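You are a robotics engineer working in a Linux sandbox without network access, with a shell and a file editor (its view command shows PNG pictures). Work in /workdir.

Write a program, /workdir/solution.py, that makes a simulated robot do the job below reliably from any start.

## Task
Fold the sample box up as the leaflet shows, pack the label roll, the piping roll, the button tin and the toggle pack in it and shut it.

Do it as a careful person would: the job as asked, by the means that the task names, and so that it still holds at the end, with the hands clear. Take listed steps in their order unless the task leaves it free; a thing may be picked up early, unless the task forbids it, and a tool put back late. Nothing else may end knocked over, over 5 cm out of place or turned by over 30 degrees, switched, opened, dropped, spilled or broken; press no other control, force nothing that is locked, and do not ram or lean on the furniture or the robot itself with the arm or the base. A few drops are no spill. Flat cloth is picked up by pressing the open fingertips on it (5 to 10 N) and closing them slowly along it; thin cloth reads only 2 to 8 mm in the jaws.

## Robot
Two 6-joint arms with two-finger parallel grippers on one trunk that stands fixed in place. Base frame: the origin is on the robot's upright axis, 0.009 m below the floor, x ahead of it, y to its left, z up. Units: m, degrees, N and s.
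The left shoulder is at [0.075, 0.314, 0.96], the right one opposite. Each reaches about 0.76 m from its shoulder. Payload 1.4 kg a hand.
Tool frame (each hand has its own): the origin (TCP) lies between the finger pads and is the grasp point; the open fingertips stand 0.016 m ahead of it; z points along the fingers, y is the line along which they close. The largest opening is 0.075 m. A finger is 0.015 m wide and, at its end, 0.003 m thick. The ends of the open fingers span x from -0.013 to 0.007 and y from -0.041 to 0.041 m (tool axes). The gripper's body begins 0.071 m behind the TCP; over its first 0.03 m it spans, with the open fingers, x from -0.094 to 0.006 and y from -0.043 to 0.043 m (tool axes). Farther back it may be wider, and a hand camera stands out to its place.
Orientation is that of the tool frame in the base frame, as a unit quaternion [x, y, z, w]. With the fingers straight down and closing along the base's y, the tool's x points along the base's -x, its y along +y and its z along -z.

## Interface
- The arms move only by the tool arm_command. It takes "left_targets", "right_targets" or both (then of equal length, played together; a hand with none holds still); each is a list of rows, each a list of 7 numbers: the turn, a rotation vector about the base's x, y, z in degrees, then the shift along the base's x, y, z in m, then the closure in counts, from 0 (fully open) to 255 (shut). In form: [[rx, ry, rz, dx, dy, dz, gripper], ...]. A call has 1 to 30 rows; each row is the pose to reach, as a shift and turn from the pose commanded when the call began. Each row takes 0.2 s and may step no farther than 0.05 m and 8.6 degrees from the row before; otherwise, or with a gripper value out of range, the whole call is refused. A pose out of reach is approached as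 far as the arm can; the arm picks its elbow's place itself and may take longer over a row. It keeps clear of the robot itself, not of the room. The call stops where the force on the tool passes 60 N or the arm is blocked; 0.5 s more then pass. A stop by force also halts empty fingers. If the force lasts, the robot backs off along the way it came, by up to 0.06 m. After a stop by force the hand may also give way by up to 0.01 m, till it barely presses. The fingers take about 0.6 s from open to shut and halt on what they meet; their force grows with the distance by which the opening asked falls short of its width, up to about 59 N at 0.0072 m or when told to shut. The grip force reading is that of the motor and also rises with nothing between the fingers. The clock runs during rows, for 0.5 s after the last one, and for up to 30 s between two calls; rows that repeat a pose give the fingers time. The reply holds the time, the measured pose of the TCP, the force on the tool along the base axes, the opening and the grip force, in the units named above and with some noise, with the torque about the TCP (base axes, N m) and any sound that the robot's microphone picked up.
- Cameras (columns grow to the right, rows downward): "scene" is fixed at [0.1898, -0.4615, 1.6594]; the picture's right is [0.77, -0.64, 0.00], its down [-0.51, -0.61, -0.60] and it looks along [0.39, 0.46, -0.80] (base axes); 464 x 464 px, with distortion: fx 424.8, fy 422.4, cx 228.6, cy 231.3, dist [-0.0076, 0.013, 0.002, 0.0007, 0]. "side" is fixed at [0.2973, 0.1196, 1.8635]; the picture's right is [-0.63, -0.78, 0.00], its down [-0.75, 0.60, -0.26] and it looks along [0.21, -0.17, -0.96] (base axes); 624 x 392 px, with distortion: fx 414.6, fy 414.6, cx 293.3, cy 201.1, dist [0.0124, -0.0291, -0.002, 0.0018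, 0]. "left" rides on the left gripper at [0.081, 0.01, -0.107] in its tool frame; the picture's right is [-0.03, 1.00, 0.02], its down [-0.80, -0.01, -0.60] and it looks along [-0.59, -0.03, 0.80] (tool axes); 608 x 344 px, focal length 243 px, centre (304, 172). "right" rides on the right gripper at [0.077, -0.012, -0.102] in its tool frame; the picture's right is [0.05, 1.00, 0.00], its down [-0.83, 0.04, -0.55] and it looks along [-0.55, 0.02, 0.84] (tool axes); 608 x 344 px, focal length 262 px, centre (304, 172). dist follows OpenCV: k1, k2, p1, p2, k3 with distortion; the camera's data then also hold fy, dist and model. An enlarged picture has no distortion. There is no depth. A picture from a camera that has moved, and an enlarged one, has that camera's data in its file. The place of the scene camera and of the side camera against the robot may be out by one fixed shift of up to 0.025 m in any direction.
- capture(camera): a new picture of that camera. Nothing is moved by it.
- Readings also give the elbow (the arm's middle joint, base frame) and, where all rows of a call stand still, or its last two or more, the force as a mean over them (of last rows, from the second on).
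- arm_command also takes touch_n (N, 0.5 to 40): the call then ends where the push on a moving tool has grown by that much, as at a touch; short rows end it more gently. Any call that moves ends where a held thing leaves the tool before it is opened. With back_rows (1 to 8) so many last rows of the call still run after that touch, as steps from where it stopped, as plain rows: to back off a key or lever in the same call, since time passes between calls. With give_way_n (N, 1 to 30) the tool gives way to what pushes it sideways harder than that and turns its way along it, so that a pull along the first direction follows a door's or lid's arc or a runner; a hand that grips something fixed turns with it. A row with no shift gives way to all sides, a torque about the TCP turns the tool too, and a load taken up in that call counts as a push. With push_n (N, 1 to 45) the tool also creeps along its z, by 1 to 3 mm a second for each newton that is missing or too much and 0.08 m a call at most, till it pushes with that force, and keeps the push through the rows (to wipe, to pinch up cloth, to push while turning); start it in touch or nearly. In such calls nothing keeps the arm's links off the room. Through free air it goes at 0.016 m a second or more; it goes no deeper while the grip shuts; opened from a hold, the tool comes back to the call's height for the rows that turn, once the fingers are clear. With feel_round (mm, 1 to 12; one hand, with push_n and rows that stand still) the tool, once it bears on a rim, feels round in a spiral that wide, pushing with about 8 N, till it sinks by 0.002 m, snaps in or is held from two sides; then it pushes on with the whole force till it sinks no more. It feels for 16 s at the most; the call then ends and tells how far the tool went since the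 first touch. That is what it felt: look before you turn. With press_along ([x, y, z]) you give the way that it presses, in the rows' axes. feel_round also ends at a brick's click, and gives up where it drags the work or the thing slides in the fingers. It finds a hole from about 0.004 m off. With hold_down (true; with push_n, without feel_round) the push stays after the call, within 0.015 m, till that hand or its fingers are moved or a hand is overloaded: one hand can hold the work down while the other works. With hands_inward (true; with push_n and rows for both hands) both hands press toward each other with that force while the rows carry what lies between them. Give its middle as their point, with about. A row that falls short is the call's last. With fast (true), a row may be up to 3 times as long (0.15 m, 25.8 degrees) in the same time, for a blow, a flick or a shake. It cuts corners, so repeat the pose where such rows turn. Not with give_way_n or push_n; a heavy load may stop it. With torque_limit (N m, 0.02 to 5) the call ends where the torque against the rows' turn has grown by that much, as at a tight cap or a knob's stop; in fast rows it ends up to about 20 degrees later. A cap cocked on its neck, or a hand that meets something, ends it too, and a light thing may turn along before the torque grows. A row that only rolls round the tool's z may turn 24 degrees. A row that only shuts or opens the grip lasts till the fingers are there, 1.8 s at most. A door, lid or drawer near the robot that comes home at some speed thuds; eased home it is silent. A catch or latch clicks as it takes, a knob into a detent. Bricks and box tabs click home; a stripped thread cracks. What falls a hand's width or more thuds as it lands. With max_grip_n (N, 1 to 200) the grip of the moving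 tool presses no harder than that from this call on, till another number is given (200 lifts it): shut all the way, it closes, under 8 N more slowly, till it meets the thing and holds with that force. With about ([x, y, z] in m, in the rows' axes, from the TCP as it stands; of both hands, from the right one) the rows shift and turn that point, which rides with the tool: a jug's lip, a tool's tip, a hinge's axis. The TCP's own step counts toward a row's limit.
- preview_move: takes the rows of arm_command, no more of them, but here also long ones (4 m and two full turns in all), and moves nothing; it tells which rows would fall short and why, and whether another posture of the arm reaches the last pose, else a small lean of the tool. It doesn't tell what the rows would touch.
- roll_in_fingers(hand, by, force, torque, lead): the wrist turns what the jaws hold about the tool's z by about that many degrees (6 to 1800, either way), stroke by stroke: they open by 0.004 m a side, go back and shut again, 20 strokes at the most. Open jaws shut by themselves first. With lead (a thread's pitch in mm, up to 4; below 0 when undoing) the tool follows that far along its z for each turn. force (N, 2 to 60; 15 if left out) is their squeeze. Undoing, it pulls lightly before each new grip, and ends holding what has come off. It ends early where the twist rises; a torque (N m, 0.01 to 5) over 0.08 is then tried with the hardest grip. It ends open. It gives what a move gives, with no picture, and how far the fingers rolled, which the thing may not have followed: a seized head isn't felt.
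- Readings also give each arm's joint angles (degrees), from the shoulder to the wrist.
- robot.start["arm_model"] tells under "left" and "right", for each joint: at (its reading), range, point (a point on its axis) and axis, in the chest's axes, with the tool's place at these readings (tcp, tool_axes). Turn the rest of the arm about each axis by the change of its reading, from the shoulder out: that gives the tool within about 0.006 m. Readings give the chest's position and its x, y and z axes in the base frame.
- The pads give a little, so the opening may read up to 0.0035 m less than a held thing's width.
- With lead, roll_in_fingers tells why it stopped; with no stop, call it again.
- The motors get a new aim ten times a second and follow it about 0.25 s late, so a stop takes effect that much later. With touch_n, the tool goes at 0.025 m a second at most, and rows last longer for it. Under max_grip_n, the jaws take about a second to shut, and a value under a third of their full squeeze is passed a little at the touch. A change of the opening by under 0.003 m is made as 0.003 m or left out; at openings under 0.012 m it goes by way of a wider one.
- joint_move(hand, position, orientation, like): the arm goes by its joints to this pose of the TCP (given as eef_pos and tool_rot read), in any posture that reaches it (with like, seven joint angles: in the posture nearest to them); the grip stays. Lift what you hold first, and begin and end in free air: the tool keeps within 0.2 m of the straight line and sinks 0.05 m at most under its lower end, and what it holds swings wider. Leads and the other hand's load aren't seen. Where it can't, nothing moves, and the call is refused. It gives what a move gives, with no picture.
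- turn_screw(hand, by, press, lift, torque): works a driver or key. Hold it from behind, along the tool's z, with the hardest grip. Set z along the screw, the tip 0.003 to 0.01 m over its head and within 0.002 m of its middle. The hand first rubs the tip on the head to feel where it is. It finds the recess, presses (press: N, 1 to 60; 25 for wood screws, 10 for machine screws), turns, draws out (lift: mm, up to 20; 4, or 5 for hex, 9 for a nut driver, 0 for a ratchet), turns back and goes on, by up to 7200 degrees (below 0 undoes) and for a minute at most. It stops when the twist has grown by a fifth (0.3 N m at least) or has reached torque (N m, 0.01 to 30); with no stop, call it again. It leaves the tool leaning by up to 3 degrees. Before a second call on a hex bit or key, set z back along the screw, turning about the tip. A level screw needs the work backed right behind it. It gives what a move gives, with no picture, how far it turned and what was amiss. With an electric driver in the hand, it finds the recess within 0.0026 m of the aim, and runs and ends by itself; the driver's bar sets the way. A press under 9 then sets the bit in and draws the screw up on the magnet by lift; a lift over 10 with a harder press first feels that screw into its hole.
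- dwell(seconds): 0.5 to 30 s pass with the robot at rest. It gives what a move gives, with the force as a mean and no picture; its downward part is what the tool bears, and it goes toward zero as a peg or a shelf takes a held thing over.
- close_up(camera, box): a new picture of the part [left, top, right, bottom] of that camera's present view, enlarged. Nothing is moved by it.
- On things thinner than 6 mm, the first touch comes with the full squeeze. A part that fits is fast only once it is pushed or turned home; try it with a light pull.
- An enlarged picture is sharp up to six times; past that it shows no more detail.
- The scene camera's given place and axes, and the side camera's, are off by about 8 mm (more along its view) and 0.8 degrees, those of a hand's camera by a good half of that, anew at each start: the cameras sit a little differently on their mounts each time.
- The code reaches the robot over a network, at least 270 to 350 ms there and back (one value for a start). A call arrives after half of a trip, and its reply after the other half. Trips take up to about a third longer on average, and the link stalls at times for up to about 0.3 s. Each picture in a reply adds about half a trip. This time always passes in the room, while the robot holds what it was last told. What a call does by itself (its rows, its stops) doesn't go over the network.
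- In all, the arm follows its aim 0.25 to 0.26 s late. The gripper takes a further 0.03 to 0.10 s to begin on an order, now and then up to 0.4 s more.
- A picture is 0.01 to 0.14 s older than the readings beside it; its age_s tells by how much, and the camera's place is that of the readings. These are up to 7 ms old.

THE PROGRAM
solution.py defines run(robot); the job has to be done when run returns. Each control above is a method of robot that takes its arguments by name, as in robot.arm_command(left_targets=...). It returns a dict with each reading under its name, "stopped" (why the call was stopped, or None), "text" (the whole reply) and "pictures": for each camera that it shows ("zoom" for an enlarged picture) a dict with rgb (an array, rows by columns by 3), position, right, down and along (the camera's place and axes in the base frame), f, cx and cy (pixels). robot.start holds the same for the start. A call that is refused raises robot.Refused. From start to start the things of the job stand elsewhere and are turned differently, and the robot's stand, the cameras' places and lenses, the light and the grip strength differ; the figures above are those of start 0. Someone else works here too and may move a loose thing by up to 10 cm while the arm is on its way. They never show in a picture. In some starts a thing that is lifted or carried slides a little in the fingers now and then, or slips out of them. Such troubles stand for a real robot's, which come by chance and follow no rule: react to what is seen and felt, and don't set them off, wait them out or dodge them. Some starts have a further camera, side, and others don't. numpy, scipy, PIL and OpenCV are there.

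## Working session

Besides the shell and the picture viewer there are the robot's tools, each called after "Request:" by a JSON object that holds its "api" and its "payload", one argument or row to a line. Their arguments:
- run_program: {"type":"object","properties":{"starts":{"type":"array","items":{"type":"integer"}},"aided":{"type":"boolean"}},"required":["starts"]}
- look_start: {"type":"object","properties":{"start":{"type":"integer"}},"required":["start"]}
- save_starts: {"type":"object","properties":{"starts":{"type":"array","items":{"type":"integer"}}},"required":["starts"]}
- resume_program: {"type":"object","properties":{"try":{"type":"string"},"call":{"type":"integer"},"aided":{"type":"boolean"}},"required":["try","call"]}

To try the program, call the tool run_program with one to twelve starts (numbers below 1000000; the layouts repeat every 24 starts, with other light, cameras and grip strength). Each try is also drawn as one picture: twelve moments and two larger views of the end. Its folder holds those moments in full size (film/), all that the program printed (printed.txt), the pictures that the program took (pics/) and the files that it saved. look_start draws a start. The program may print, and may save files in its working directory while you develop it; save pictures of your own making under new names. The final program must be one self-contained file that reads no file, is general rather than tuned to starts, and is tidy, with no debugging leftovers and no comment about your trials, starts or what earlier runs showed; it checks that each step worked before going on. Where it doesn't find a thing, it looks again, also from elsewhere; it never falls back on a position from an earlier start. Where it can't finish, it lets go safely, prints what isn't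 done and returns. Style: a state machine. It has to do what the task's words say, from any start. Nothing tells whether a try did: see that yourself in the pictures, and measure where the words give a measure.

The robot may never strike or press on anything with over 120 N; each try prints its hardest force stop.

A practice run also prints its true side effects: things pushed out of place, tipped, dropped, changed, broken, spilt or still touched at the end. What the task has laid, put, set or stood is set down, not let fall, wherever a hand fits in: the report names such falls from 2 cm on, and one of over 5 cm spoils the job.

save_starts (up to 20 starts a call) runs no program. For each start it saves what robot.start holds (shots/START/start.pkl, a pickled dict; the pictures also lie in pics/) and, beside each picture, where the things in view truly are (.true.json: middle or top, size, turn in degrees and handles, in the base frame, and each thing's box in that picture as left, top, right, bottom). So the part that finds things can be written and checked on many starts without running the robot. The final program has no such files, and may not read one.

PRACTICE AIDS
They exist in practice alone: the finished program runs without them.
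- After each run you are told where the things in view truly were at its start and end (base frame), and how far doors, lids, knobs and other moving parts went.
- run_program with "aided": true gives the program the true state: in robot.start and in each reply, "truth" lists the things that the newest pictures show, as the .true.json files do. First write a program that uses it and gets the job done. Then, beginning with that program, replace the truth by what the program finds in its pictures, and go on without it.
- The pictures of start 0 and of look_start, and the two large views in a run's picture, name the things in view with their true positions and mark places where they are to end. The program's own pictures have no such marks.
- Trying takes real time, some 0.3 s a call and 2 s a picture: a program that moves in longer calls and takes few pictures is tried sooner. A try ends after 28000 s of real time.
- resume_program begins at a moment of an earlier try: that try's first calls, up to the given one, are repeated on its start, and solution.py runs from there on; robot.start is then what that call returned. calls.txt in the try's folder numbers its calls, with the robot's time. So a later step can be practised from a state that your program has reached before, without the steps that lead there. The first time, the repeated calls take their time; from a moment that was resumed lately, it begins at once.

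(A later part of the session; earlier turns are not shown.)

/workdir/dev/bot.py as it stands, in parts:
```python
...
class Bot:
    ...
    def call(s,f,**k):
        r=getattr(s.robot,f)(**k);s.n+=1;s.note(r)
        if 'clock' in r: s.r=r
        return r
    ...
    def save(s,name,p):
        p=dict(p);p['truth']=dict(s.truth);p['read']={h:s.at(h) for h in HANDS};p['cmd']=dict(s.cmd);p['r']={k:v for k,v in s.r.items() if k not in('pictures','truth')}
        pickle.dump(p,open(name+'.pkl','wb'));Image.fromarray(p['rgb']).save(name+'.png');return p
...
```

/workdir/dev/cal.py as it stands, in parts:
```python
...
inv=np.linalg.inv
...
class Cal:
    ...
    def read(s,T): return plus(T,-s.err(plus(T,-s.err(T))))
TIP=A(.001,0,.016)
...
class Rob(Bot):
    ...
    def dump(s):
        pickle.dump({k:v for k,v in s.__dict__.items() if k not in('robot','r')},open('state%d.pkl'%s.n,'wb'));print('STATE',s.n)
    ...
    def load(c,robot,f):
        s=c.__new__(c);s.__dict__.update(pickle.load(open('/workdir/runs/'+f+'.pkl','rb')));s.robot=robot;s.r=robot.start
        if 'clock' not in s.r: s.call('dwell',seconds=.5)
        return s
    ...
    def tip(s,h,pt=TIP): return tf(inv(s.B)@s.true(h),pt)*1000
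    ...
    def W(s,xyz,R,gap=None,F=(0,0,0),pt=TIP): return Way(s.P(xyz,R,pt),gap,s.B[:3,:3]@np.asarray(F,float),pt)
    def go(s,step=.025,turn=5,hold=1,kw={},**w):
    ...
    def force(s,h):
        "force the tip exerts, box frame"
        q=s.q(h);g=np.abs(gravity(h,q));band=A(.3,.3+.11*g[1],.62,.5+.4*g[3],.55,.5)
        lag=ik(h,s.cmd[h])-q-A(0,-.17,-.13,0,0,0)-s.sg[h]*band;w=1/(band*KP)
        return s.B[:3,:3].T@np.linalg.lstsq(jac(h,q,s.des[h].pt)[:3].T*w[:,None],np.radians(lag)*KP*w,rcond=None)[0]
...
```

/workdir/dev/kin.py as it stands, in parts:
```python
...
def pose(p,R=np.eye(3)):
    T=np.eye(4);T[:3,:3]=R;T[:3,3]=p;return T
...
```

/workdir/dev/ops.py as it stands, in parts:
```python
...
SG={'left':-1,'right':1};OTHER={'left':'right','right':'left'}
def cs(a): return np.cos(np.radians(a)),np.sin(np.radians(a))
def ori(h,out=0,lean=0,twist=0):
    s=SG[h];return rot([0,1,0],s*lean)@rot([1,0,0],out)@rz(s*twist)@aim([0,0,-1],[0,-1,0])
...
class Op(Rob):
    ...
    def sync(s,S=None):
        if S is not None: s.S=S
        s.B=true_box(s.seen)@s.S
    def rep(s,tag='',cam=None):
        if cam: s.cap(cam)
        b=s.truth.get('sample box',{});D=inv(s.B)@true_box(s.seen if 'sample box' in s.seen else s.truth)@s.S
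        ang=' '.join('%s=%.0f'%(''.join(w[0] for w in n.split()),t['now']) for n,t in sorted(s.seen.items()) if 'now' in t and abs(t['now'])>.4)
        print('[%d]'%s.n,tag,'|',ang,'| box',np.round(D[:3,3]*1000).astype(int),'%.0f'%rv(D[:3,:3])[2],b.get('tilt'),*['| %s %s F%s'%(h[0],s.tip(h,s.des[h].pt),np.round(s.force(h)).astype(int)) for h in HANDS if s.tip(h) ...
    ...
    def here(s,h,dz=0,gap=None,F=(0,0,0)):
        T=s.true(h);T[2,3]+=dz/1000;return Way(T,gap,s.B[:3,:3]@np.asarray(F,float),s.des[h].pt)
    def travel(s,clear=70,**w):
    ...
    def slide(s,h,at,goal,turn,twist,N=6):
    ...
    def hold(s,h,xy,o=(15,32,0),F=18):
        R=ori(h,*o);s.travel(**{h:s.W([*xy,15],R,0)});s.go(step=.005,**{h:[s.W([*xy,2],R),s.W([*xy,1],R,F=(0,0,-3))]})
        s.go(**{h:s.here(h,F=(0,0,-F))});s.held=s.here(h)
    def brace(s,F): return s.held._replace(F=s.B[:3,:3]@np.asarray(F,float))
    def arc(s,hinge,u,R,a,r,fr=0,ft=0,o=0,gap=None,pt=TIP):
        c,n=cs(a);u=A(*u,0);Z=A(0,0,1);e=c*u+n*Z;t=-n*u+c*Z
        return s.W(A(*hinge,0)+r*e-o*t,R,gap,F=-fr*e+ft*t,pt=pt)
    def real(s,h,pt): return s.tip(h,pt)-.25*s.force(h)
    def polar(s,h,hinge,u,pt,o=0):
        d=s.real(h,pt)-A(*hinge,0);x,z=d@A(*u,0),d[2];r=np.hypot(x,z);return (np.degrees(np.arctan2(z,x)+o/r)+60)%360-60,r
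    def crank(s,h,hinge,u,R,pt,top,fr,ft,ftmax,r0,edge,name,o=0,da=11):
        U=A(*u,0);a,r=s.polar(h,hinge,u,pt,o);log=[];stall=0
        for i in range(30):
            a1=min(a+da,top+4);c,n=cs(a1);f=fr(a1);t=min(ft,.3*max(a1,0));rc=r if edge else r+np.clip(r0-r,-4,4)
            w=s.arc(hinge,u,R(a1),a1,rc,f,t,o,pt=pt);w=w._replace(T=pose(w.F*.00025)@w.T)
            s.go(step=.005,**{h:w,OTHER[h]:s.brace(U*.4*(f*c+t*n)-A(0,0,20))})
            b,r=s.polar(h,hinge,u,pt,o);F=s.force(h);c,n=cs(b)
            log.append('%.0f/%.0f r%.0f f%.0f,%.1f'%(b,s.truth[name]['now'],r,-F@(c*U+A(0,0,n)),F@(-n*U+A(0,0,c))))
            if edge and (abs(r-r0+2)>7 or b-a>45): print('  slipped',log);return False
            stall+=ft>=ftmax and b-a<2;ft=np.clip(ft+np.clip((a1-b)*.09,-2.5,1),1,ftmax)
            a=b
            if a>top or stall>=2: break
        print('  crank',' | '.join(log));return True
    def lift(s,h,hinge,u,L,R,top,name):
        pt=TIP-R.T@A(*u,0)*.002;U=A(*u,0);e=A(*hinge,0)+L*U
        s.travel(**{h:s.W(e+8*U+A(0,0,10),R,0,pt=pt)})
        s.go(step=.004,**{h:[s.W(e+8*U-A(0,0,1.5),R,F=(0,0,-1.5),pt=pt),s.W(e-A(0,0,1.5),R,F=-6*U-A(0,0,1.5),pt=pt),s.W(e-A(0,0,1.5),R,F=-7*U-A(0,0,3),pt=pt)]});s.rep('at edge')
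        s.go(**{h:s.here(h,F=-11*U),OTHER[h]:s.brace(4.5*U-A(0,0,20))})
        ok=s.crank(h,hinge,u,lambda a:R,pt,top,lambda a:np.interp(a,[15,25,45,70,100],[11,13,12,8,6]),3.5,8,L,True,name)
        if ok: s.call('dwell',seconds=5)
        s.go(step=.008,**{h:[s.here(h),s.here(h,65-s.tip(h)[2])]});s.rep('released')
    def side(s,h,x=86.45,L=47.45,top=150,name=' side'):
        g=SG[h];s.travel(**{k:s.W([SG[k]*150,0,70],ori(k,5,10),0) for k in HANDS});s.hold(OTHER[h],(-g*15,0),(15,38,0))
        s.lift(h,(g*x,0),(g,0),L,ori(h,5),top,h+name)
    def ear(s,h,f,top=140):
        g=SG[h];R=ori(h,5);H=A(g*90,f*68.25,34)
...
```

```bash
cd /workdir && python3 - <<'EOF'
s=open('dev/ops.py').read()
s=s.replace("if ok: s.call('dwell',seconds=5)","if ok: s.call('dwell',seconds=3)")
s=s.replace("""        s.lift(h,(g*x,0),(g,0),L,ori(h,5),top,h+name)
""","""        s.lift(h,(g*x,0),(g,0),L,ori(h,5),42,h+name);s.over(h,(g*x,0),(g,0),L,lambda a:ori(h,5,np.interp(a,[60,130],[45,15])),top,h+name)
    def over(s,h,hinge,u,L,R,top,name,fmax=8):
        U=A(*u,0);e=A(*hinge,0);r=.62*L;pt=TIP
        s.go(**{h:[s.W(e+(L+12)*U+A(0,0,L+15),R(130)),s.W(e+(L+8)*U+A(0,0,6),R(0))]})
        s.go(step=.005,**{h:[s.arc(hinge,u,R(0),20,r,o=2),s.arc(hinge,u,R(0),45,r,0,2,2)]});s.rep('under')
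        s.crank(h,hinge,u,R,pt,top,lambda a:0,3,fmax,r,False,name,2,15)
        s.call('dwell',seconds=5)
        s.go(step=.008,**{h:[s.arc(hinge,u,R(max(a,90)),a,r+3,0,0,3) for a in np.linspace(min(top,150)-10,50,6)]});s.rep('released')
""")
open('dev/ops.py','w').write(s)
EOF
```

```text
(no output)
```

Request:
{"api": "resume_program", "payload": {
  "try": "021_start2",
  "call": 61,
  "aided": true
}}

```text
start 2: the program ran to its end; ended at 316 s after 63 calls; force stops 0; side effects: trim box is still touched; trim piping was dropped, not set down; picture: runs/024_start2/film.png
truly, at the start (base frame, m): sample box middle [0.395, -0.072, 0.741], turned -75.0 degrees; label roll middle [0.477, 0.178, 0.75]; sample box inside top [0.397, -0.071, 0.742], turned -75.0 degrees; piping roll middle [0.305, 0.258, 0.75]; button tin middle [0.242, -0.261, 0.749], turned 76.0 degrees; toggle pack middle [0.202, -0.356, 0.749], turned -4.0 degrees; sample box right front ear middle [0.33, -0.203, 0.741], turned to -0.0 degrees (shut 90.0, open 0.0); sample box right side middle [0.424, -0.178, 0.741], turned to 0.0 degrees (shut 90.0, open 0.0); sample box wall top middle [0.277, -0.103, 0.741], turned to -0.0 degrees (shut 90.0, open 0.0); sample box inner wall middle [0.252, -0.11, 0.741], turned to 0.0 degrees (shut 90.0, open 0.0); sample box front wall middle [0.303, -0.096, 0.741], turned to -0.0 degrees (shut 90.0, open 0.0); sample box left front ear middle [0.273, 0.01, 0.741], turned to -0.0 degrees (shut 90.0, open 0.0); sample box left side middle [0.367, 0.035, 0.741], turned to 0.0 degrees (shut 90.0, open 0.0); sample box right back ear middle [0.515, -0.153, 0.741], turned to 0.0 degrees (shut 90.0, open 0.0); sample box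 left back ear middle [0.459, 0.059, 0.741], turned to 0.0 degrees (shut 90.0, open 0.0); sample box back wall middle [0.487, -0.047, 0.741], turned to -0.0 degrees (shut 90.0, open 0.0)
truly, at the end (base frame, m): sample box middle [0.4, -0.003, 0.741], turned -85.0 degrees; label roll middle [0.481, 0.376, 0.75]; sample box inside top [0.401, -0.003, 0.742], turned -85.0 degrees; piping roll middle [0.4, 0.375, 0.75]; button tin middle [0.381, -0.34, 0.749], turned 63.0 degrees; toggle pack middle [0.34, -0.417, 0.749], turned 0.0 degrees; sample box left side middle [0.392, 0.086, 0.765], turned to 83.7 degrees (shut 90.0, open 0.0); sample box right back ear middle [0.504, -0.104, 0.741], turned to 0.0 degrees (shut 90.0, open 0.0); sample box front wall middle [0.305, -0.012, 0.741], turned to 0.2 degrees (shut 90.0, open 0.0); sample box back wall middle [0.495, 0.006, 0.741], turned to 0.0 degrees (shut 90.0, open 0.0); sample box left back ear middle [0.486, 0.095, 0.764], turned to -1.2 degrees (shut 90.0, open 0.0); sample box left front ear middle [0.295, 0.077, 0.764], turned to -1.2 degrees (shut 90.0, open 0.0); sample box wall top middle [0.278, -0.014, 0.741], turned to -0.0 degrees (shut 90.0, open 0.0); sample box right side middle [0.41, -0.113, 0.741], turned to 0.0 degrees (shut 90.0, open 0.0); sample box right lid wing middle [0.596, -0.085, 0.741], turned to 0.0 degrees (shut 90.0, open 0.0); sample box lid middle [0.584, 0.014, 0.741], turned to -0.0 degrees (shut 90.0, open 0.0)
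truly, parts that move: sample box right front ear turns from 90 (shut) to 0 (open) degrees: -0 at the start, -0 to -0 on the way, 0 at the end; sample box right side turns from 90 (shut) to 0 (open) degrees: 0 at the start, 0 to 14.1 on the way, 0 at the end; sample box wall top turns from 90 (shut) to 0 (open) degrees: -0 at the start, -0 to -0 on the way, -0 at the end; sample box inner wall turns from 90 (shut) to 0 (open) degrees: 0 at the start, 0 to 0 on the way, -0 at the end; sample box front wall turns from 90 (shut) to 0 (open) degrees: -0 at the start, -0 to 0.2 on the way, 0.2 at the end; sample box left front ear turns from 90 (shut) to 0 (open) degrees: -0 at the start, -13.6 to -0 on the way, -1.2 at the end; sample box left side turns from 90 (shut) to 0 (open) degrees: 0 at the start, 0 to 141 on the way, 83.7 at the end; sample box right back ear turns from 90 (shut) to 0 (open) degrees: 0 at the start, 0 to 0 on the way, 0 at the end
```

```bash
cd /workdir && cat $(./last)/log.txt | grep -v look | cut -c1-590
```

```text
[67] at edge |  | box [-1  0  0] -0 0 | l [-132.3   -2.1   -2.8] F[ 6  0 -2] | r [18.1 -2.8  0.2] F[  0   0 -17]
  crank 8/9 r46 f11,2.8 | 12/12 r46 f11,3.6 | 17/16 r45 f12,3.7 | 20/19 r45 f13,3.8 | 27/25 r45 f13,4.9 | 36/34 r45 f13,5.4 | 53/52 r46 f11,7.2
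[77] released | ls=44 | box [0 0 0] -0 0 | l [-42.4  12.2  65.1] F[0 0 0] | r [16.9 -3.5 -0.3] F[ -4   0 -19]
[79] under | ls=55 | box [0 0 0] -0 0 | l [-106.3   -1.1   20.2] F[0 0 2] | r [16.8 -3.6 -0.3] F[ -5   0 -20]
  crank 63/68 r28 f0,2.8 | 75/79 r28 f1,3.4 | 83/87 r28 f2,4.4 | 89/92 r26 f0,4.5 | 98/101 r26 f-1,4.6 | 111/113 r26 f1,6.0 | 127/126 r26 f-1,4.9 | 136/135 r25 f1,7.3 | 138/137 r26 f2,10.2 | 139/138 r26 f2,11.6 | 141/140 r25 f2,11.9 | 142/141 r25 f2,11.7 | 142/141 r25 f2,11.1
[94] released | lbe=-1 lfe=-1 ls=84 | box [1 0 0] -0 0 | l [-110.7    0.9   22.2] F[0 0 0] | r [17.9 -4.  -0.7] F[ -1   0 -20]
STATE 94
[100] at edge | lbe=-1 lfe=-1 ls=84 | box [0 0 0] -0 0 | l [-20.1  -3.3  -4.9] F[  0   0 -17] | r [129.9  -0.5  -0.2] F[-6  0 -5]
  slipped ['13/9 r39 f10,3.3', '16/12 r39 f12,4.9', '19/14 r39 f13,4.6', '20/14 r38 f12,5.6']
[106] released | lbe=-1 lfe=-1 ls=84 | box [-6  0  0] -0 0 | l [-23.   -5.2  -6.1] F[  6   0 -21] | r [123.4   2.   64.2] F[-1  0 -1]
[108] under | lbe=-1 lfe=-1 ls=84 | box [-5  0  0] -0 0 | l [-22.8  -5.3  -6.1] F[  7   0 -21] | r [105.2   1.2  23.2] F[0 0 2]
  crank 94/0 r36 f0,-0.1 | 115/0 r36 f1,0.6 | 136/0 r34 f-0,-0.6 | 156/0 r30 f-0,-0.7
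[114] released | lbe=-1 lfe=-1 ls=84 | box [-5  0  0] -0 0 | l [-24.4  -5.1  -7. ] F[  2   1 -22] | r [110.   -0.   21.6] F[0 0 1]
STATE 114
[116] ear70 | lbe=-1 lfe=-1 ls=84 | box [-5  0  0] -0 0 | l [-24.5  -5.2  -7.2] F[  2   0 -21] | r [ 56.4 -75.2  35.2] F[ 0  0 -1]
[117] ear top | lbe=-1 lfe=-1 ls=84 | box [-5  0  0] -0 0 | l [-24.5  -5.2  -7.2] F[  2   0 -21] | r [ 66.5 -44.1  33.3] F[1 0 1]
[119] ear rel | lbe=-1 lfe=-1 ls=84 | box [-5  0  0] -0 0 | l [-24.3  -5.3  -7.3] F[  2   0 -22] | r [ 69.8 -93.2  68.6] F[ 0  0 -1]
[121] ear70 | lbe=-1 lfe=-1 ls=84 | box [-5  0  0] -0 0 | l [-24.3  -5.5  -7.3] F[  2   1 -22] | r [58.8 77.6 33.1] F[ 0  0 -1]
[122] ear top | lbe=-1 lfe=-1 ls=84 | box [-5  0  0] -0 0 | l [-24.3  -5.5  -7.3] F[  2   1 -22] | r [71.7 40.2 31.4] F[0 0 1]
[124] ear rel | lbe=-1 lfe=-1 ls=84 | box [-5  0  0] -0 0 | l [-24.3  -5.5  -7.3] F[  3   1 -22] | r [67.9 95.1 68. ] F[ 0  0 -4]
STATE 124
```

```bash
cd /workdir
python3 - <<'EOF'
s=open('dev/ops.py').read()
s=s.replace("if edge and (abs(r-r0+2)>7 or b-a>45)","if edge and (np.linalg.norm(F)<4 or b-a>45)")
s=s.replace("if ok: s.call('dwell',seconds=3)","if ok: s.go(hold=10,**{h:s.here(h,F=.8*s.force(h))})")
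s=s.replace("d=s.real(h,pt)-A(*hinge,0);","d=s.real(h,pt)-A(*hinge,0)-(s.real(OTHER[h],TIP)-s.anchor)*A(1,1,0);")
s=s.replace("s.held=s.here(h)","s.held=s.here(h);s.anchor=s.real(h,TIP)")
s=s.replace("stall+=ft>=ftmax and b-a<2;","stall+=(ft>=ftmax or b>125) and b-a<2.5;")
open('dev/ops.py','w').write(s)
EOF
cat > solution.py <<'EOF'
import sys;sys.path.insert(0,'/workdir/dev')
from ops import *
def run(robot):
    sys.stdout=open('log.txt','w',1)
    b=Op.load(robot,'024_start2/state94')
    b.side('right');b.dump();b.sync()
    b.ear('right',-1);b.ear('right',1);b.dump()
    b.travel(**{k:b.W([SG[k]*150,0,70],ori(k,5,10),0) for k in HANDS});b.hold('right',(20,0),(15,35,0),12);b.sync()
    b.ear('left',-1);b.ear('left',1);b.dump()
EOF
```

```text
(no output)
```

Request:
{"api": "resume_program", "payload": {
  "try": "024_start2",
  "call": 94,
  "aided": true
}}

```text
start 2: the program ran to its end; ended at 382 s after 55 calls; force stops 0; side effects: trim box is still touched; trim piping was dropped, not set down; picture: runs/025_start2/film.png
truly, at the start (base frame, m): sample box middle [0.395, -0.072, 0.741], turned -75.0 degrees; label roll middle [0.477, 0.178, 0.75]; sample box inside top [0.397, -0.071, 0.742], turned -75.0 degrees; piping roll middle [0.305, 0.258, 0.75]; button tin middle [0.242, -0.261, 0.749], turned 76.0 degrees; toggle pack middle [0.202, -0.356, 0.749], turned -4.0 degrees; sample box right front ear middle [0.33, -0.203, 0.741], turned to -0.0 degrees (shut 90.0, open 0.0); sample box right side middle [0.424, -0.178, 0.741], turned to 0.0 degrees (shut 90.0, open 0.0); sample box wall top middle [0.277, -0.103, 0.741], turned to -0.0 degrees (shut 90.0, open 0.0); sample box inner wall middle [0.252, -0.11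, 0.741], turned to 0.0 degrees (shut 90.0, open 0.0); sample box front wall middle [0.303, -0.096, 0.741], turned to -0.0 degrees (shut 90.0, open 0.0); sample box left front ear middle [0.273, 0.01, 0.741], turned to -0.0 degrees (shut 90.0, open 0.0); sample box left side middle [0.367, 0.035, 0.741], turned to 0.0 degrees (shut 90.0, open 0.0); sample box right back ear middle [0.515, -0.153, 0.741], turned to 0.0 degrees (shut 90.0, open 0.0); sample box left back ear middle [0.459, 0.059, 0.741], turned to 0.0 degrees (shut 90.0, open 0.0); sample box back wall middle [0.487, -0.047, 0.741], turned to -0.0 degrees (shut 90.0, open 0.0)
truly, at the end (base frame, m): sample box middle [0.399, -0.004, 0.741], turned -85.0 degrees; label roll middle [0.481, 0.376, 0.75]; sample box inside top [0.401, -0.004, 0.742], turned -85.0 degrees; piping roll middle [0.4, 0.375, 0.75]; button tin middle [0.381, -0.34, 0.749], turned 63.0 degrees; toggle pack middle [0.34, -0.417, 0.749], turned 0.0 degrees; sample box left back ear middle [0.485, 0.093, 0.764], turned to 0.9 degrees (shut 90.0, open 0.0); sample box right side middle [0.407, -0.092, 0.765], turned to 85.6 degrees (shut 90.0, open 0.0); sample box front wall middle [0.304, -0.013, 0.741], turned to 0.4 degrees (shut 90.0, open 0.0); sample box back wall middle [0.494, 0.004, 0.741], turned to 0.0 degrees (shut 90.0, open 0.0); sample box left side middle [0.391, 0.084, 0.765], turned to 83.8 degrees (shut 90.0, open 0.0); sample box right front ear middle [0.31, -0.101, 0.764], turned to 0.7 degrees (shut 90.0, open 0.0); sample box right back ear middle [0.501, -0.083, 0.764], turned to 1.5 degrees (shut 90.0, open 0.0); sample box wall top middle [0.277, -0.016, 0.741], turned to -0.0 degrees (shut 90.0, open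 0.0); sample box left lid wing middle [0.577, 0.112, 0.741], turned to 0.0 degrees (shut 90.0, open 0.0); sample box lid middle [0.583, 0.013, 0.741], turned to 0.0 degrees (shut 90.0, open 0.0)
truly, parts that move: sample box right front ear turns from 90 (shut) to 0 (open) degrees: -0 at the start, -23.8 to 7.2 on the way, 0.7 at the end; sample box right side turns from 90 (shut) to 0 (open) degrees: 0 at the start, 0 to 144.7 on the way, 85.6 at the end; sample box wall top turns from 90 (shut) to 0 (open) degrees: -0 at the start, -0.2 to 0.2 on the way, -0 at the end; sample box inner wall turns from 90 (shut) to 0 (open) degrees: 0 at the start, 0 to 0.7 on the way, 0.6 at the end; sample box front wall turns from 90 (shut) to 0 (open) degrees: -0 at the start, -0.6 to 0.4 on the way, 0.4 at the end; sample box left front ear turns from 90 (shut) to 0 (open) degrees: -0 at the start, -13.6 to 7.6 on the way, 1.1 at the end; sample box left side turns from 90 (shut) to 0 (open) degrees: 0 at the start, 0 to 141 on the way, 83.8 at the end; sample box right back ear turns from 90 (shut) to 0 (open) degrees: 0 at the start, -23.8 to 11.6 on the way, 1.5 at the end
```

```bash
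cd /workdir && cat $(./last)/log.txt | grep -v look | cut -c1-390
```

```text
[100] at edge | lbe=-1 lfe=-1 ls=84 | box [1 0 0] -0 0 | l [-20.7  -5.   -5.7] F[ -1   0 -16] | r [130.4  -0.9  -0.2] F[-6  0 -4]
  crank 11/8 r45 f10,3.1 | 14/11 r44 f11,4.7 | 14/12 r44 f12,5.8 | 17/14 r44 f12,5.6 | 21/17 r44 f12,6.4 | 33/28 r45 f12,6.5 | 42/37 r46 f12,5.9
[110] released | lbe=-1 lfe=-1 ls=84 rs=18 | box [-5  0  0] 0 0 | l [-23.   -5.9  -6. ] F[  6   0 -21] | r [114.5   0.2  64.3] F[0 0 2]
[112] under | lbe=-1 lfe=-1 ls=84 rs=35 | box [-5  0  0] -0 0 | l [-22.9  -5.9  -6. ] F[  6   0 -21] | r [115.2  -0.8  18.6] F[-4  0  0]
  crank 36/39 r39 f2,3.4 | 43/45 r39 f1,4.1 | 55/54 r38 f-0,4.4 | 73/73 r39 f1,3.7 | 93/93 r39 f1,3.3 | 110/112 r39 f1,3.1 | 128/130 r38 f1,2.5 | 134/136 r38 f3,5.8 | 135/138 r38 f4,8.2 | 139/140 r39 f3,8.3 | 139/142 r38 f4,10.0
[125] released | lbe=-1 lfe=-1 ls=84 rbe=-10 rfe=-10 rs=86 | box [-5  0  0] -0 0 | l [-25.2  -7.6  -8.2] F[  3   0 -21] | r [109.9  -0.1  21.2] F[0 0 0]
STATE 125
[127] ear70 | lbe=-1 lfe=-1 ls=84 rbe=-10 rfe=7 rs=103 | box [0 0 0] -0 0 | l [-20.4  -7.7  -8.2] F[  3   0 -21] | r [ 77.  -99.2  33.6] F[-2  2  0]
[128] ear top | lbe=-1 lfe=-1 ls=84 rbe=-10 rfe=7 rs=104 | box [0 0 0] -0 0 | l [-20.4  -7.6  -8.2] F[  3   0 -21] | r [ 82.  -82.   34.3] F[-1  5  0]
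[130] ear rel | lbe=-1 lfe=-1 ls=84 rbe=-10 rfe=2 rs=86 | box [0 0 0] -0 0 | l [-20.3  -7.7  -8.1] F[  3   0 -21] | r [ 74.5 -91.3  67.5] F[-1 -1  1]
[132] ear70 | lbe=-1 lfe=-1 ls=84 rbe=12 rs=100 | box [0 0 0] -0 0 | l [-20.3  -7.7  -8.1] F[  3   0 -21] | r [77.2 99.5 34.6] F[-3 -3  0]
[133] ear top | lbe=-1 lfe=-1 ls=84 rbe=11 rfe=2 rs=100 | box [0 0 0] -0 0 | l [-20.2  -7.7  -8.1] F[  3   0 -21] | r [82.2 73.  40.3] F[-2 -4 -2]
[135] ear rel | lbe=-1 lfe=-1 ls=84 rbe=2 rs=86 | box [1 0 0] -0 0 | l [-20.2  -7.7  -8.1] F[  3   0 -21] | r [71.4 94.  66.8] F[0 0 4]
STATE 135
[141] ear70 | fw=-1 lbe=-1 lfe=8 ls=105 rbe=2 rfe=1 rs=86 | box [0 0 0] 0 0 | l [-78.  -94.5  34.8] F[ 3  2 -2] | r [22.2 -0.6  1.2] F[ -1   0 -12]
[142] ear top | fw=-0 iw=1 lbe=-1 lfe=7 ls=105 rbe=2 rfe=1 rs=86 | box [0 0 0] 0 0 | l [-82.6 -75.   33.3] F[1 4 0] | r [22.2 -0.6  1.3] F[ -1   0 -13]
[144] ear rel | iw=1 lbe=-1 lfe=1 ls=84 rbe=2 rfe=1 rs=86 | box [0 1 0] -0 0 | l [-72.3 -92.1  67.7] F[ 0 -1  2] | r [22.5 -0.5  1.2] F[ -1   0 -13]
[146] ear70 | bw=-1 lbe=12 ls=102 l=1 rbe=2 rfe=1 rs=86 | box [0 1 0] -0 0 | l [-73.6  99.4  35.2] F[ 3 -3 -3] | r [22.4 -0.5  1.3] F[ -1   1 -13]
[147] ear top | bw=-1 lbe=12 lfe=1 ls=104 rbe=2 rfe=1 rs=86 | box [1 0 0] 0 0 | l [-78.5  69.8  37.9] F[ 2 -4 -2] | r [22.5 -0.9  1.4] F[ -1   1 -14]
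[149] ear rel | lbe=1 ls=84 rbe=2 rfe=1 rs=86 | box [1 0 0] 0 0 | l [-72.6  94.3  67.5] F[0 0 0] | r [22.4 -1.4  1.2] F[ -1   1 -13]
STATE 149
```

```bash
cd /workdir && python3 - <<'EOF'
s=open('dev/ops.py').read()
a=s.index("    def ear")
s=s[:a]+'''    def ready(s): s.travel(**{k:s.W([SG[k]*150,0,70],ori(k,5,10),0) for k in HANDS})
    def ear(s,h,f,top=143):
        g=SG[h];H=A(g*87.5,f*68.25,22);r=20 if f>0 else 20
        def w(a,gap,b=None,dz=0):
            c,n=cs(a);return s.W(H+r*A(-g*n,f*c,0)+A(0,0,dz),rz(g*f*(a if b is None else b)+(180 if f<0 else 0))@ori(h),gap)
        a0=25 if f<0 else 0
        s.travel(**{h:w(0,40,a0)});s.rep('ear in')
        s.go(**{h:[w(a0*t,40-35*t,a0) for t in np.linspace(0,1,6)]});s.rep('ear grip')
        s.go(**{h:[w(a,5) for a in np.linspace(a0,70,5)]});s.rep('ear70')
        s.go(**{h:[w(a,5) for a in np.linspace(70,top,5)]});s.rep('ear top');s.call('dwell',seconds=5)
        s.go(**{h:[w(a,5) for a in np.linspace(top,80,5)]+[w(80,30),w(80,30),w(80,30,dz=45)]});s.rep('ear rel')
    def ears(s,h):
        s.ready();s.hold(OTHER[h],(-SG[h]*50,0),(10,22,0),12);s.sync();s.ear(h,-1);s.ear(h,1)
'''
open('dev/ops.py','w').write(s)
EOF
cat > solution.py <<'EOF'
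import sys;sys.path.insert(0,'/workdir/dev')
from ops import *
def run(robot):
    sys.stdout=open('log.txt','w',1)
    b=Op.load(robot,'025_start2/state125')
    b.ears('right');b.dump();b.ears('left');b.dump()
EOF
```

```text
(no output)
```

Request:
{"api": "resume_program", "payload": {
  "try": "025_start2",
  "call": 125,
  "aided": true
}}

```text
start 2: the program ran to its end; ended at 335 s after 10 calls; force stops 0; side effects: trim box is still touched; trim piping was dropped, not set down; picture: runs/026_start2/film.png
truly, at the start (base frame, m): sample box middle [0.395, -0.072, 0.741], turned -75.0 degrees; label roll middle [0.477, 0.178, 0.75]; sample box inside top [0.397, -0.071, 0.742], turned -75.0 degrees; piping roll middle [0.305, 0.258, 0.75]; button tin middle [0.242, -0.261, 0.749], turned 76.0 degrees; toggle pack middle [0.202, -0.356, 0.749], turned -4.0 degrees; sample box right front ear middle [0.33, -0.203, 0.741], turned to -0.0 degrees (shut 90.0, open 0.0); sample box right side middle [0.424, -0.178, 0.741], turned to 0.0 degrees (shut 90.0, open 0.0); sample box wall top middle [0.277, -0.103, 0.741], turned to -0.0 degrees (shut 90.0, open 0.0); sample box inner wall middle [0.252, -0.11, 0.741], turned to 0.0 degrees (shut 90.0, open 0.0); sample box front wall middle [0.303, -0.096, 0.741], turned to -0.0 degrees (shut 90.0, open 0.0); sample box left front ear middle [0.273, 0.01, 0.741], turned to -0.0 degrees (shut 90.0, open 0.0); sample box left side middle [0.367, 0.035, 0.741], turned to 0.0 degrees (shut 90.0, open 0.0); sample box right back ear middle [0.515, -0.153, 0.741], turned to 0.0 degrees (shut 90.0, open 0.0); sample box left back ear middle [0.459, 0.059, 0.741], turned to 0.0 degrees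 (shut 90.0, open 0.0); sample box back wall middle [0.487, -0.047, 0.741], turned to -0.0 degrees (shut 90.0, open 0.0)
truly, at the end (base frame, m): sample box middle [0.399, -0.003, 0.741], turned -84.0 degrees; label roll middle [0.481, 0.376, 0.75]; sample box inside top [0.401, -0.003, 0.742], turned -84.0 degrees; piping roll middle [0.4, 0.375, 0.75]; button tin middle [0.381, -0.34, 0.749], turned 63.0 degrees; toggle pack middle [0.34, -0.417, 0.749], turned 0.0 degrees; sample box left side middle [0.39, 0.086, 0.765], turned to 83.7 degrees (shut 90.0, open 0.0); sample box right front ear middle [0.333, -0.07, 0.768], turned to 80.5 degrees (shut 90.0, open 0.0); sample box right side middle [0.408, -0.092, 0.765], turned to 83.7 degrees (shut 90.0, open 0.0); sample box left back ear middle [0.485, 0.096, 0.764], turned to -1.2 degrees (shut 90.0, open 0.0); sample box left front ear middle [0.293, 0.077, 0.764], turned to -1.2 degrees (shut 90.0, open 0.0); sample box front wall middle [0.304, -0.012, 0.741], turned to 0.0 degrees (shut 90.0, open 0.0); sample box back wall middle [0.494, 0.007, 0.741], turned to 0.0 degrees (shut 90.0, open 0.0); sample box wall top middle [0.278, -0.015, 0.741], turned to -0.0 degrees (shut 90.0, open 0.0); sample box inner wall middle [0.251, -0.018, 0.741], turned to -0.0 degrees (shut 90.0, open 0.0); sample box right back ear middle [0.502, -0.087, 0.764], turned to -9.7 degrees (shut 90.0, open 0.0)
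truly, parts that move: sample box right front ear turns from 90 (shut) to 0 (open) degrees: -0 at the start, -23.8 to 137.3 on the way, 80.5 at the end; sample box right side turns from 90 (shut) to 0 (open) degrees: 0 at the start, 0 to 144.7 on the way, 83.7 at the end; sample box wall top turns from 90 (shut) to 0 (open) degrees: -0 at the start, -0 to -0 on the way, -0 at the end; sample box inner wall turns from 90 (shut) to 0 (open) degrees: 0 at the start, 0 to 0 on the way, -0 at the end; sample box front wall turns from 90 (shut) to 0 (open) degrees: -0 at the start, -0 to -0 on the way, 0 at the end; sample box left front ear turns from 90 (shut) to 0 (open) degrees: -0 at the start, -1.2 to -0 on the way, -1.2 at the end; sample box left side turns from 90 (shut) to 0 (open) degrees: 0 at the start, 0 to 83.8 on the way, 83.7 at the end; sample box right back ear turns from 90 (shut) to 0 (open) degrees: 0 at the start, -23.8 to 0 on the way, -9.7 at the end
```

```bash
cd /workdir && cat $(./last)/log.txt | grep -v look | cut -c1-390
```

```text
[130] ear in | lbe=-1 lfe=-1 ls=84 rbe=-10 rfe=-10 rs=86 | box [0 0 0] -0 0 | l [-49.6  -2.4  -2.4] F[  0   0 -12] | r [ 89.8 -90.6  19.1] F[0 0 2]
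[131] ear grip | lbe=-1 lfe=-1 ls=84 rbe=-10 rfe=23 rs=84 | box [0 0 0] -0 0 | l [-49.7  -2.4  -2.3] F[  0   0 -12] | r [ 78.4 -87.6  21.4] F[0 0 0]
[132] ear70 | lbe=-1 lfe=-1 ls=84 rbe=-10 rfe=65 rs=89 | box [0 0 0] 0 0 | l [-49.8  -2.2  -2.2] F[  0   0 -12] | r [ 68.7 -75.2  21.1] F[ 0  0 -1]
[133] ear top | lbe=-1 lfe=-1 ls=84 rbe=-10 rfe=137 rs=86 | box [0 0 0] 0 0 | l [-50.   -2.2  -2.3] F[  0   0 -12] | r [ 74.7 -51.5  22.7] F[ 0  0 -1]
[135] ear rel | lbe=-1 lfe=-1 ls=84 rbe=-10 rfe=80 rs=84 | box [0 0 0] 0 0 | l [-50.   -2.3  -2.3] F[  0   0 -11] | r [ 66.  -69.6  69.7] F[0 0 0]
  !reach right 17 25 [28.5 67.5 19.  77.8 90.   6.3]
```

```bash
cd /workdir && python3 - <<'EOF'
s=open('dev/ops.py').read()
s=s.replace("r=20 if f>0 else 20","r=30 if f>0 else 20")
s=s.replace("+(180 if f<0 else 0))@ori(h),gap)","+(180 if f<0 else 0))@ori(h,18*(f>0)),gap)")
s+='''    def front1(s):
        s.ready();s.hold('left',(-35,25),(15,30,0));s.sync()
        s.lift('right',(15,-71.7),(0,-1),97.3,ori('right',0,0,90),40,'front wall',lambda a:8,4.5,7)
    def front2(s):
        h='right';R=ori(h,0,0,90);k=(R.T@A(0,1,0))[1];x=15
        def pt(gap,up=0): return TIP+A(0,k*(gap/2+2+up*.14),-up)/1000
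        a=s.truth['front wall']['now']+.5*(s.truth['wall top']['now']+s.truth['inner wall']['now']);G=45
        w=s.arc((x,-71.7),(0,-1),R,a,97,gap=G,pt=pt(G,12));w0=w._replace(T=s.B@pose([0,-.015,0])@inv(s.B)@w.T)
        s.travel(95,right=w0);s.go(step=.005,right=w._replace(F=s.B[:3,1]*2));s.rep('on edge')
        s.crank(h,(x,-71.7),(0,-1),lambda a:R,pt(G,12),88,lambda a:np.interp(a,[40,75],[4,0]),2,5,97,False,'front wall',0,8);s.rep('up')
        s.dump()
        s.crank(h,(x,-71.7,47),(0,-1),lambda a:R,pt(G),175,lambda a:1,4,12,38,False,'wall top',1.5,12);s.rep('level');s.cap('left','l1');s.cap('right','r1')
'''
s=s.replace("def lift(s,h,hinge,u,L,R,top,name):","def lift(s,h,hinge,u,L,R,top,name,fr=lambda a:np.interp(a,[15,25,45],[11,13,12]),fmax=8,da=11):")
s=s.replace("lambda a:np.interp(a,[15,25,45,70,100],[11,13,12,8,6]),3.5,8,L,True,name)","fr,.44*fmax,fmax,L,True,name,0,da)")
s=s.replace("s.here(h,F=-11*U),OTHER[h]:s.brace(4.5*U-A(0,0,20))","s.here(h,F=-fr(0)*U),OTHER[h]:s.brace(.4*fr(0)*U-A(0,0,20))")
s=s.replace("s.here(h,65-s.tip(h)[2])","s.here(h,30)")
s=s.replace("A(*hinge,0)","A(*hinge,0)[:3]")
open('dev/ops.py','w').write(s)
EOF
cat > solution.py <<'EOF'
import sys;sys.path.insert(0,'/workdir/dev')
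from ops import *
def run(robot):
    sys.stdout=open('log.txt','w',1)
    b=Op.load(robot,'025_start2/state125')
    b.ears('right');b.dump();b.ears('left');b.dump();b.front1();b.dump();b.front2();b.dump()
EOF
```

```text
(no output)
```

Request:
{"api": "resume_program", "payload": {
  "try": "025_start2",
  "call": 125,
  "aided": true
}}

```text
start 2: the program ran to its end; ended at 347 s after 13 calls; force stops 0; side effects: trim box is still touched; trim box right back ear is still touched; trim piping was dropped, not set down; picture: runs/027_start2/film.png
truly, at the start (base frame, m): sample box middle [0.395, -0.072, 0.741], turned -75.0 degrees; label roll middle [0.477, 0.178, 0.75]; sample box inside top [0.397, -0.071, 0.742], turned -75.0 degrees; piping roll middle [0.305, 0.258, 0.75]; button tin middle [0.242, -0.261, 0.749], turned 76.0 degrees; toggle pack middle [0.202, -0.356, 0.749], turned -4.0 degrees; sample box right front ear middle [0.33, -0.203, 0.741], turned to -0.0 degrees (shut 90.0, open 0.0); sample box right side middle [0.424, -0.178, 0.741], turned to 0.0 degrees (shut 90.0, open 0.0); sample box wall top middle [0.277, -0.103, 0.741], turned to -0.0 degrees (shut 90.0, open 0.0); sample box inner wall middle [0.252, -0.11, 0.741], turned to 0.0 degrees (shut 90.0, open 0.0); sample box front wall middle [0.303, -0.096, 0.741], turned to -0.0 degrees (shut 90.0, open 0.0); sample box left front ear middle [0.273, 0.01, 0.741], turned to -0.0 degrees (shut 90.0, open 0.0); sample box left side middle [0.367, 0.035, 0.741], turned to 0.0 degrees (shut 90.0, open 0.0); sample box right back ear middle [0.515, -0.153, 0.741], turned to 0.0 degrees (shut 90.0, open 0.0); sample box left back ear middle [0.459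, 0.059, 0.741], turned to 0.0 degrees (shut 90.0, open 0.0); sample box back wall middle [0.487, -0.047, 0.741], turned to -0.0 degrees (shut 90.0, open 0.0)
truly, at the end (base frame, m): sample box middle [0.399, -0.003, 0.741], turned -84.0 degrees; label roll middle [0.481, 0.376, 0.75]; sample box inside top [0.401, -0.003, 0.742], turned -84.0 degrees; piping roll middle [0.4, 0.375, 0.75]; button tin middle [0.381, -0.34, 0.749], turned 63.0 degrees; toggle pack middle [0.34, -0.417, 0.749], turned 0.0 degrees; sample box right back ear middle [0.484, -0.058, 0.765], turned to 65.2 degrees (shut 90.0, open 0.0); sample box left side middle [0.391, 0.086, 0.765], turned to 83.7 degrees (shut 90.0, open 0.0); sample box back wall middle [0.494, 0.007, 0.741], turned to 0.0 degrees (shut 90.0, open 0.0); sample box right side middle [0.408, -0.089, 0.765], turned to 89.0 degrees (shut 90.0, open 0.0); sample box left back ear middle [0.485, 0.096, 0.764], turned to -1.2 degrees (shut 90.0, open 0.0); sample box left front ear middle [0.294, 0.077, 0.764], turned to -1.2 degrees (shut 90.0, open 0.0); sample box front wall middle [0.304, -0.012, 0.741], turned to 0.0 degrees (shut 90.0, open 0.0); sample box right lid wing middle [0.596, -0.084, 0.741], turned to 0.0 degrees (shut 90.0, open 0.0); sample box lid middle [0.584, 0.015, 0.741], turned to -0.0 degrees (shut 90.0, open 0.0); sample box right front ear middle [0.332, -0.068, 0.765], turned to 80.5 degrees (shut 90.0, open 0.0)
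truly, parts that move: sample box right front ear turns from 90 (shut) to 0 (open) degrees: -0 at the start, -9.7 to 137.6 on the way, 80.5 at the end; sample box right side turns from 90 (shut) to 0 (open) degrees: 0 at the start, 0 to 89.6 on the way, 89 at the end; sample box wall top turns from 90 (shut) to 0 (open) degrees: -0 at the start, -0 to -0 on the way, -0 at the end; sample box inner wall turns from 90 (shut) to 0 (open) degrees: 0 at the start, 0 to 0 on the way, -0 at the end; sample box front wall turns from 90 (shut) to 0 (open) degrees: -0 at the start, -0 to -0 on the way, 0 at the end; sample box left front ear turns from 90 (shut) to 0 (open) degrees: -0 at the start, -1.2 to -0 on the way, -1.2 at the end; sample box left side turns from 90 (shut) to 0 (open) degrees: 0 at the start, 0 to 83.7 on the way, 83.7 at the end; sample box right back ear turns from 90 (shut) to 0 (open) degrees: 0 at the start, -9.7 to 65.2 on the way, 65.2 at the end
```

```bash
cd /workdir && cat $(./last)/log.txt | grep -v "ear in\|ear grip\|ear70" | cut -c1-390
```

```text
[133] ear top | lbe=-1 lfe=-1 ls=84 rbe=-10 rfe=137 rs=88 | box [0 0 0] 0 0 | l [-50.2  -0.9  -2.4] F[  0   0 -11] | r [ 73.8 -51.8  22.2] F[0 0 1]
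[135] ear rel | lbe=-1 lfe=-1 ls=84 rbe=-10 rfe=80 rs=85 | box [0 0 0] 0 0 | l [-50.2  -0.9  -2.4] F[  0   0 -11] | r [ 65.9 -68.7  70.2] F[0 0 0]
  !reach right 17 18 [  29.6   54.5   70.2   64.2   74.3 -120.4]
```

```bash
cd /workdir
python3 - <<'EOF'
s=open('dev/ops.py').read()
s=s.replace("ori(h,18*(f>0))","ori(h,np.interp(a,[40,120],[18,0])*(f>0))").replace("r=30 if f>0 else 20","r=27 if f>0 else 20")
open('dev/ops.py','w').write(s)
EOF
cat > dev/dry.py <<'EOF'
import sys,os;sys.path[:0]=['/workdir/dev','/workdir'];os.makedirs('/tmp/dry',exist_ok=True);os.chdir('/tmp/dry')
from ops import *
def call(s,f,**k):
    s.r={'clock':0,'text':'','stopped':None}
    for h in HANDS:
        T=s.des[h].T;s.r.update({h+'_eef_pos':T[:3,3],h+'_tool_rot':Ro.from_matrix(T[:3,:3]).as_quat(),h+'_finger_gap':.05,h+'_finger_force':0})
    return s.r
Op.call=call;Op.cap=Op.dump=Op.zoom=lambda *a,**k:None
Op.rep=lambda s,t='',c=None:print(t,*[ik(h,s.des[h].T).round() for h in HANDS])
class R: start={}
import solution
o=sys.stdout
try: solution.run(R)
except SystemExit: pass
sys.stdout=o;print(''.join([l for l in open('log.txt') if 'crank' not in l][-int(sys.argv[1]) if len(sys.argv)>1 else -3:]))
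EOF
python3 dev/dry.py 8
```

```text
  # 125 None ['']
  # 125 None ['']
  # 125 None ['']
  # 125 None ['']
  # 125 None ['']
  # 125 None ['']
  # 125 None ['']
level [ 27.  38. 117.  -8.  71.  39.] [ 49.  42.  87.  50.  90. -46.]
```

```bash
cd /workdir && sed -i "s/'text':''/'text':'clock'/" dev/dry.py
```

```text
(no output)
```

Request:
{"api": "resume_program", "payload": {
  "try": "025_start2",
  "call": 125,
  "aided": true
}}

```text
start 2: the program ran to its end; ended at 473 s after 49 calls; force stops 0; side effects: trim box is still touched; trim piping was dropped, not set down; picture: runs/028_start2/film.png
truly, at the start (base frame, m): sample box middle [0.395, -0.072, 0.741], turned -75.0 degrees; label roll middle [0.477, 0.178, 0.75]; sample box inside top [0.397, -0.071, 0.742], turned -75.0 degrees; piping roll middle [0.305, 0.258, 0.75]; button tin middle [0.242, -0.261, 0.749], turned 76.0 degrees; toggle pack middle [0.202, -0.356, 0.749], turned -4.0 degrees; sample box right front ear middle [0.33, -0.203, 0.741], turned to -0.0 degrees (shut 90.0, open 0.0); sample box right side middle [0.424, -0.178, 0.741], turned to 0.0 degrees (shut 90.0, open 0.0); sample box wall top middle [0.277, -0.103, 0.741], turned to -0.0 degrees (shut 90.0, open 0.0); sample box inner wall middle [0.252, -0.11, 0.741], turned to 0.0 degrees (shut 90.0, open 0.0); sample box front wall middle [0.303, -0.096, 0.741], turned to -0.0 degrees (shut 90.0, open 0.0); sample box left front ear middle [0.273, 0.01, 0.741], turned to -0.0 degrees (shut 90.0, open 0.0); sample box left side middle [0.367, 0.035, 0.741], turned to 0.0 degrees (shut 90.0, open 0.0); sample box right back ear middle [0.515, -0.153, 0.741], turned to 0.0 degrees (shut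 90.0, open 0.0); sample box left back ear middle [0.459, 0.059, 0.741], turned to 0.0 degrees (shut 90.0, open 0.0); sample box back wall middle [0.487, -0.047, 0.741], turned to -0.0 degrees (shut 90.0, open 0.0)
truly, at the end (base frame, m): sample box middle [0.402, 0.002, 0.741], turned -83.0 degrees; label roll middle [0.481, 0.376, 0.75]; sample box inside top [0.403, 0.002, 0.742], turned -83.0 degrees; piping roll middle [0.4, 0.375, 0.75]; button tin middle [0.381, -0.34, 0.749], turned 63.0 degrees; toggle pack middle [0.34, -0.417, 0.749], turned 0.0 degrees; sample box left side middle [0.39, 0.09, 0.765], turned to 84.1 degrees (shut 90.0, open 0.0); sample box left back ear middle [0.465, 0.073, 0.767], turned to 81.1 degrees (shut 90.0, open 0.0); sample box inner wall middle [0.26, -0.017, 0.759], turned to -0.2 degrees (shut 90.0, open 0.0); sample box back wall middle [0.496, 0.014, 0.741], turned to 0.0 degrees (shut 90.0, open 0.0); sample box left front ear middle [0.322, 0.052, 0.767], turned to 80.3 degrees (shut 90.0, open 0.0); sample box wall top middle [0.281, -0.014, 0.743], turned to 34.7 degrees (shut 90.0, open 0.0); sample box right back ear middle [0.482, -0.051, 0.767], turned to 81.0 degrees (shut 90.0, open 0.0); sample box front wall middle [0.307, -0.01, 0.741], turned to 0.5 degrees (shut 90.0, open 0.0); sample box right side middle [0.413, -0.086, 0.765], turned to 84.1 degrees (shut 90.0, open 0.0); sample box right front ear middle [0.337, -0.067, 0.767], turned to 79.7 degrees (shut 90.0, open 0.0)
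truly, parts that move: sample box right front ear turns from 90 (shut) to 0 (open) degrees: -0 at the start, -9.7 to 136.9 on the way, 79.7 at the end; sample box right side turns from 90 (shut) to 0 (open) degrees: 0 at the start, 0 to 91.8 on the way, 84.1 at the end; sample box wall top turns from 90 (shut) to 0 (open) degrees: -0 at the start, -0 to 68.3 on the way, 34.7 at the end; sample box inner wall turns from 90 (shut) to 0 (open) degrees: 0 at the start, -0.2 to 14.2 on the way, -0.2 at the end; sample box front wall turns from 90 (shut) to 0 (open) degrees: -0 at the start, -0 to 12.3 on the way, 0.5 at the end; sample box left front ear turns from 90 (shut) to 0 (open) degrees: -0 at the start, -1.2 to 137 on the way, 80.3 at the end; sample box left side turns from 90 (shut) to 0 (open) degrees: 0 at the start, 0 to 91.9 on the way, 84.1 at the end; sample box right back ear turns from 90 (shut) to 0 (open) degrees: 0 at the start, -9.7 to 138.9 on the way, 81 at the end
```

```bash
cd /workdir && cat $(./last)/log.txt | grep -v "ear in\|ear grip\|ear70" | cut -c1-390
```

```text
[133] ear top | lbe=-1 lfe=-1 ls=84 rbe=-10 rfe=137 rs=86 | box [0 0 0] -0 0 | l [-50.3  -1.6  -2.4] F[  0   0 -11] | r [ 74.8 -52.1  22.6] F[0 0 0]
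[135] ear rel | lbe=-1 lfe=-1 ls=84 rbe=-10 rfe=80 rs=84 | box [0 0 0] -0 0 | l [-50.3  -1.6  -2.4] F[  0   0 -11] | r [ 65.8 -69.   69.4] F[ 0  0 -1]
[139] ear top | lbe=-1 lfe=-1 ls=84 rbe=139 rfe=80 rs=91 | box [0 0 0] -0 0 | l [-50.4  -1.7  -2.4] F[  0   0 -12] | r [70.7 53.7 24.3] F[ 0 -1 -1]
[141] ear rel | lbe=-1 lfe=-1 ls=84 rbe=81 rfe=80 rs=85 | box [0 0 0] -0 0 | l [-50.5  -1.8  -2.4] F[  0   0 -12] | r [58.6 75.7 73.5] F[0 0 0]
STATE 141
[149] ear top | lbe=-1 lfe=137 ls=88 rbe=81 rfe=80 rs=84 | box [0 0 0] 0 0 | l [-77.3 -57.2  22. ] F[ 0  1 -1] | r [52.4  0.7  2. ] F[  0   0 -11]
[151] ear rel | lbe=-1 lfe=80 ls=83 rbe=81 rfe=80 rs=84 | box [0 0 0] 0 0 | l [-66.2 -69.6  70.8] F[ 0  0 -2] | r [52.5  0.7  2. ] F[  0   0 -11]
[155] ear top | lbe=138 lfe=80 ls=90 rbe=81 rfe=80 rs=84 | box [0 0 0] 0 0 | l [-70.8  50.5  24.2] F[ 0  0 -1] | r [52.5  0.7  2. ] F[  0   0 -11]
[157] ear rel | lbe=81 lfe=80 ls=84 rbe=81 rfe=80 rs=84 | box [0 0 0] 0 0 | l [-61.   75.7  71.6] F[ 0  0 -2] | r [52.5  0.6  2. ] F[  0   0 -11]
STATE 157
[163] at edge | lbe=81 lfe=80 ls=84 rbe=81 rfe=80 rs=84 | box [-1  0  0] 0 0 | l [-43.2  20.9  -4. ] F[  0   0 -17] | r [  15.8 -166.2   -0.2] F[ 0  7 -4]
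  crank 7/3 r90 f7,1.9 | 14/6 r89 f8,2.5 | 21/8 r89 f8,1.6 | 27/11 r88 f7,2.8 | 33/12 r88 f8,2.1 | 44/7 r79 f5,2.9
[172] released | fw=0 lbe=81 lfe=80 ls=84 rbe=81 rfe=80 rs=84 wt=35 | box [-4  4  0] 2 0 | l [-45.9  18.1  -7.2] F[  0  -3 -19] | r [  17.9 -117.1   85.2] F[0 0 0]
STATE 172
  # 173 stopped in row 9 (right hand): the arm was blocked (arm near the robot's body); the comman []
  # 174 None ["right hand out of reach, approached as far as the arm can: row 1 (row 1: the arm would meet the robot's body; short by 0.012 m and 0.0 degrees)"]
```

```bash
cd /workdir
ls runs/028_start2/film; tail -3 runs/028_start2/calls.txt | cut -c1-200; python3 -c "
from PIL import Image
im=Image.open('runs/028_start2/film.png');im.crop((0,600,1280,1000)).save('v/a.png')"
```

```text
00_291s.png
01_306s.png
02_323s.png
03_323s.png
04_342s.png
05_363s.png
06_384s.png
07_409s.png
08_432s.png
09_432s.png
10_456s.png
11_473s.png
172 469.7 s arm_command
173 472.2 s arm_command
174 473.2 s arm_command
```

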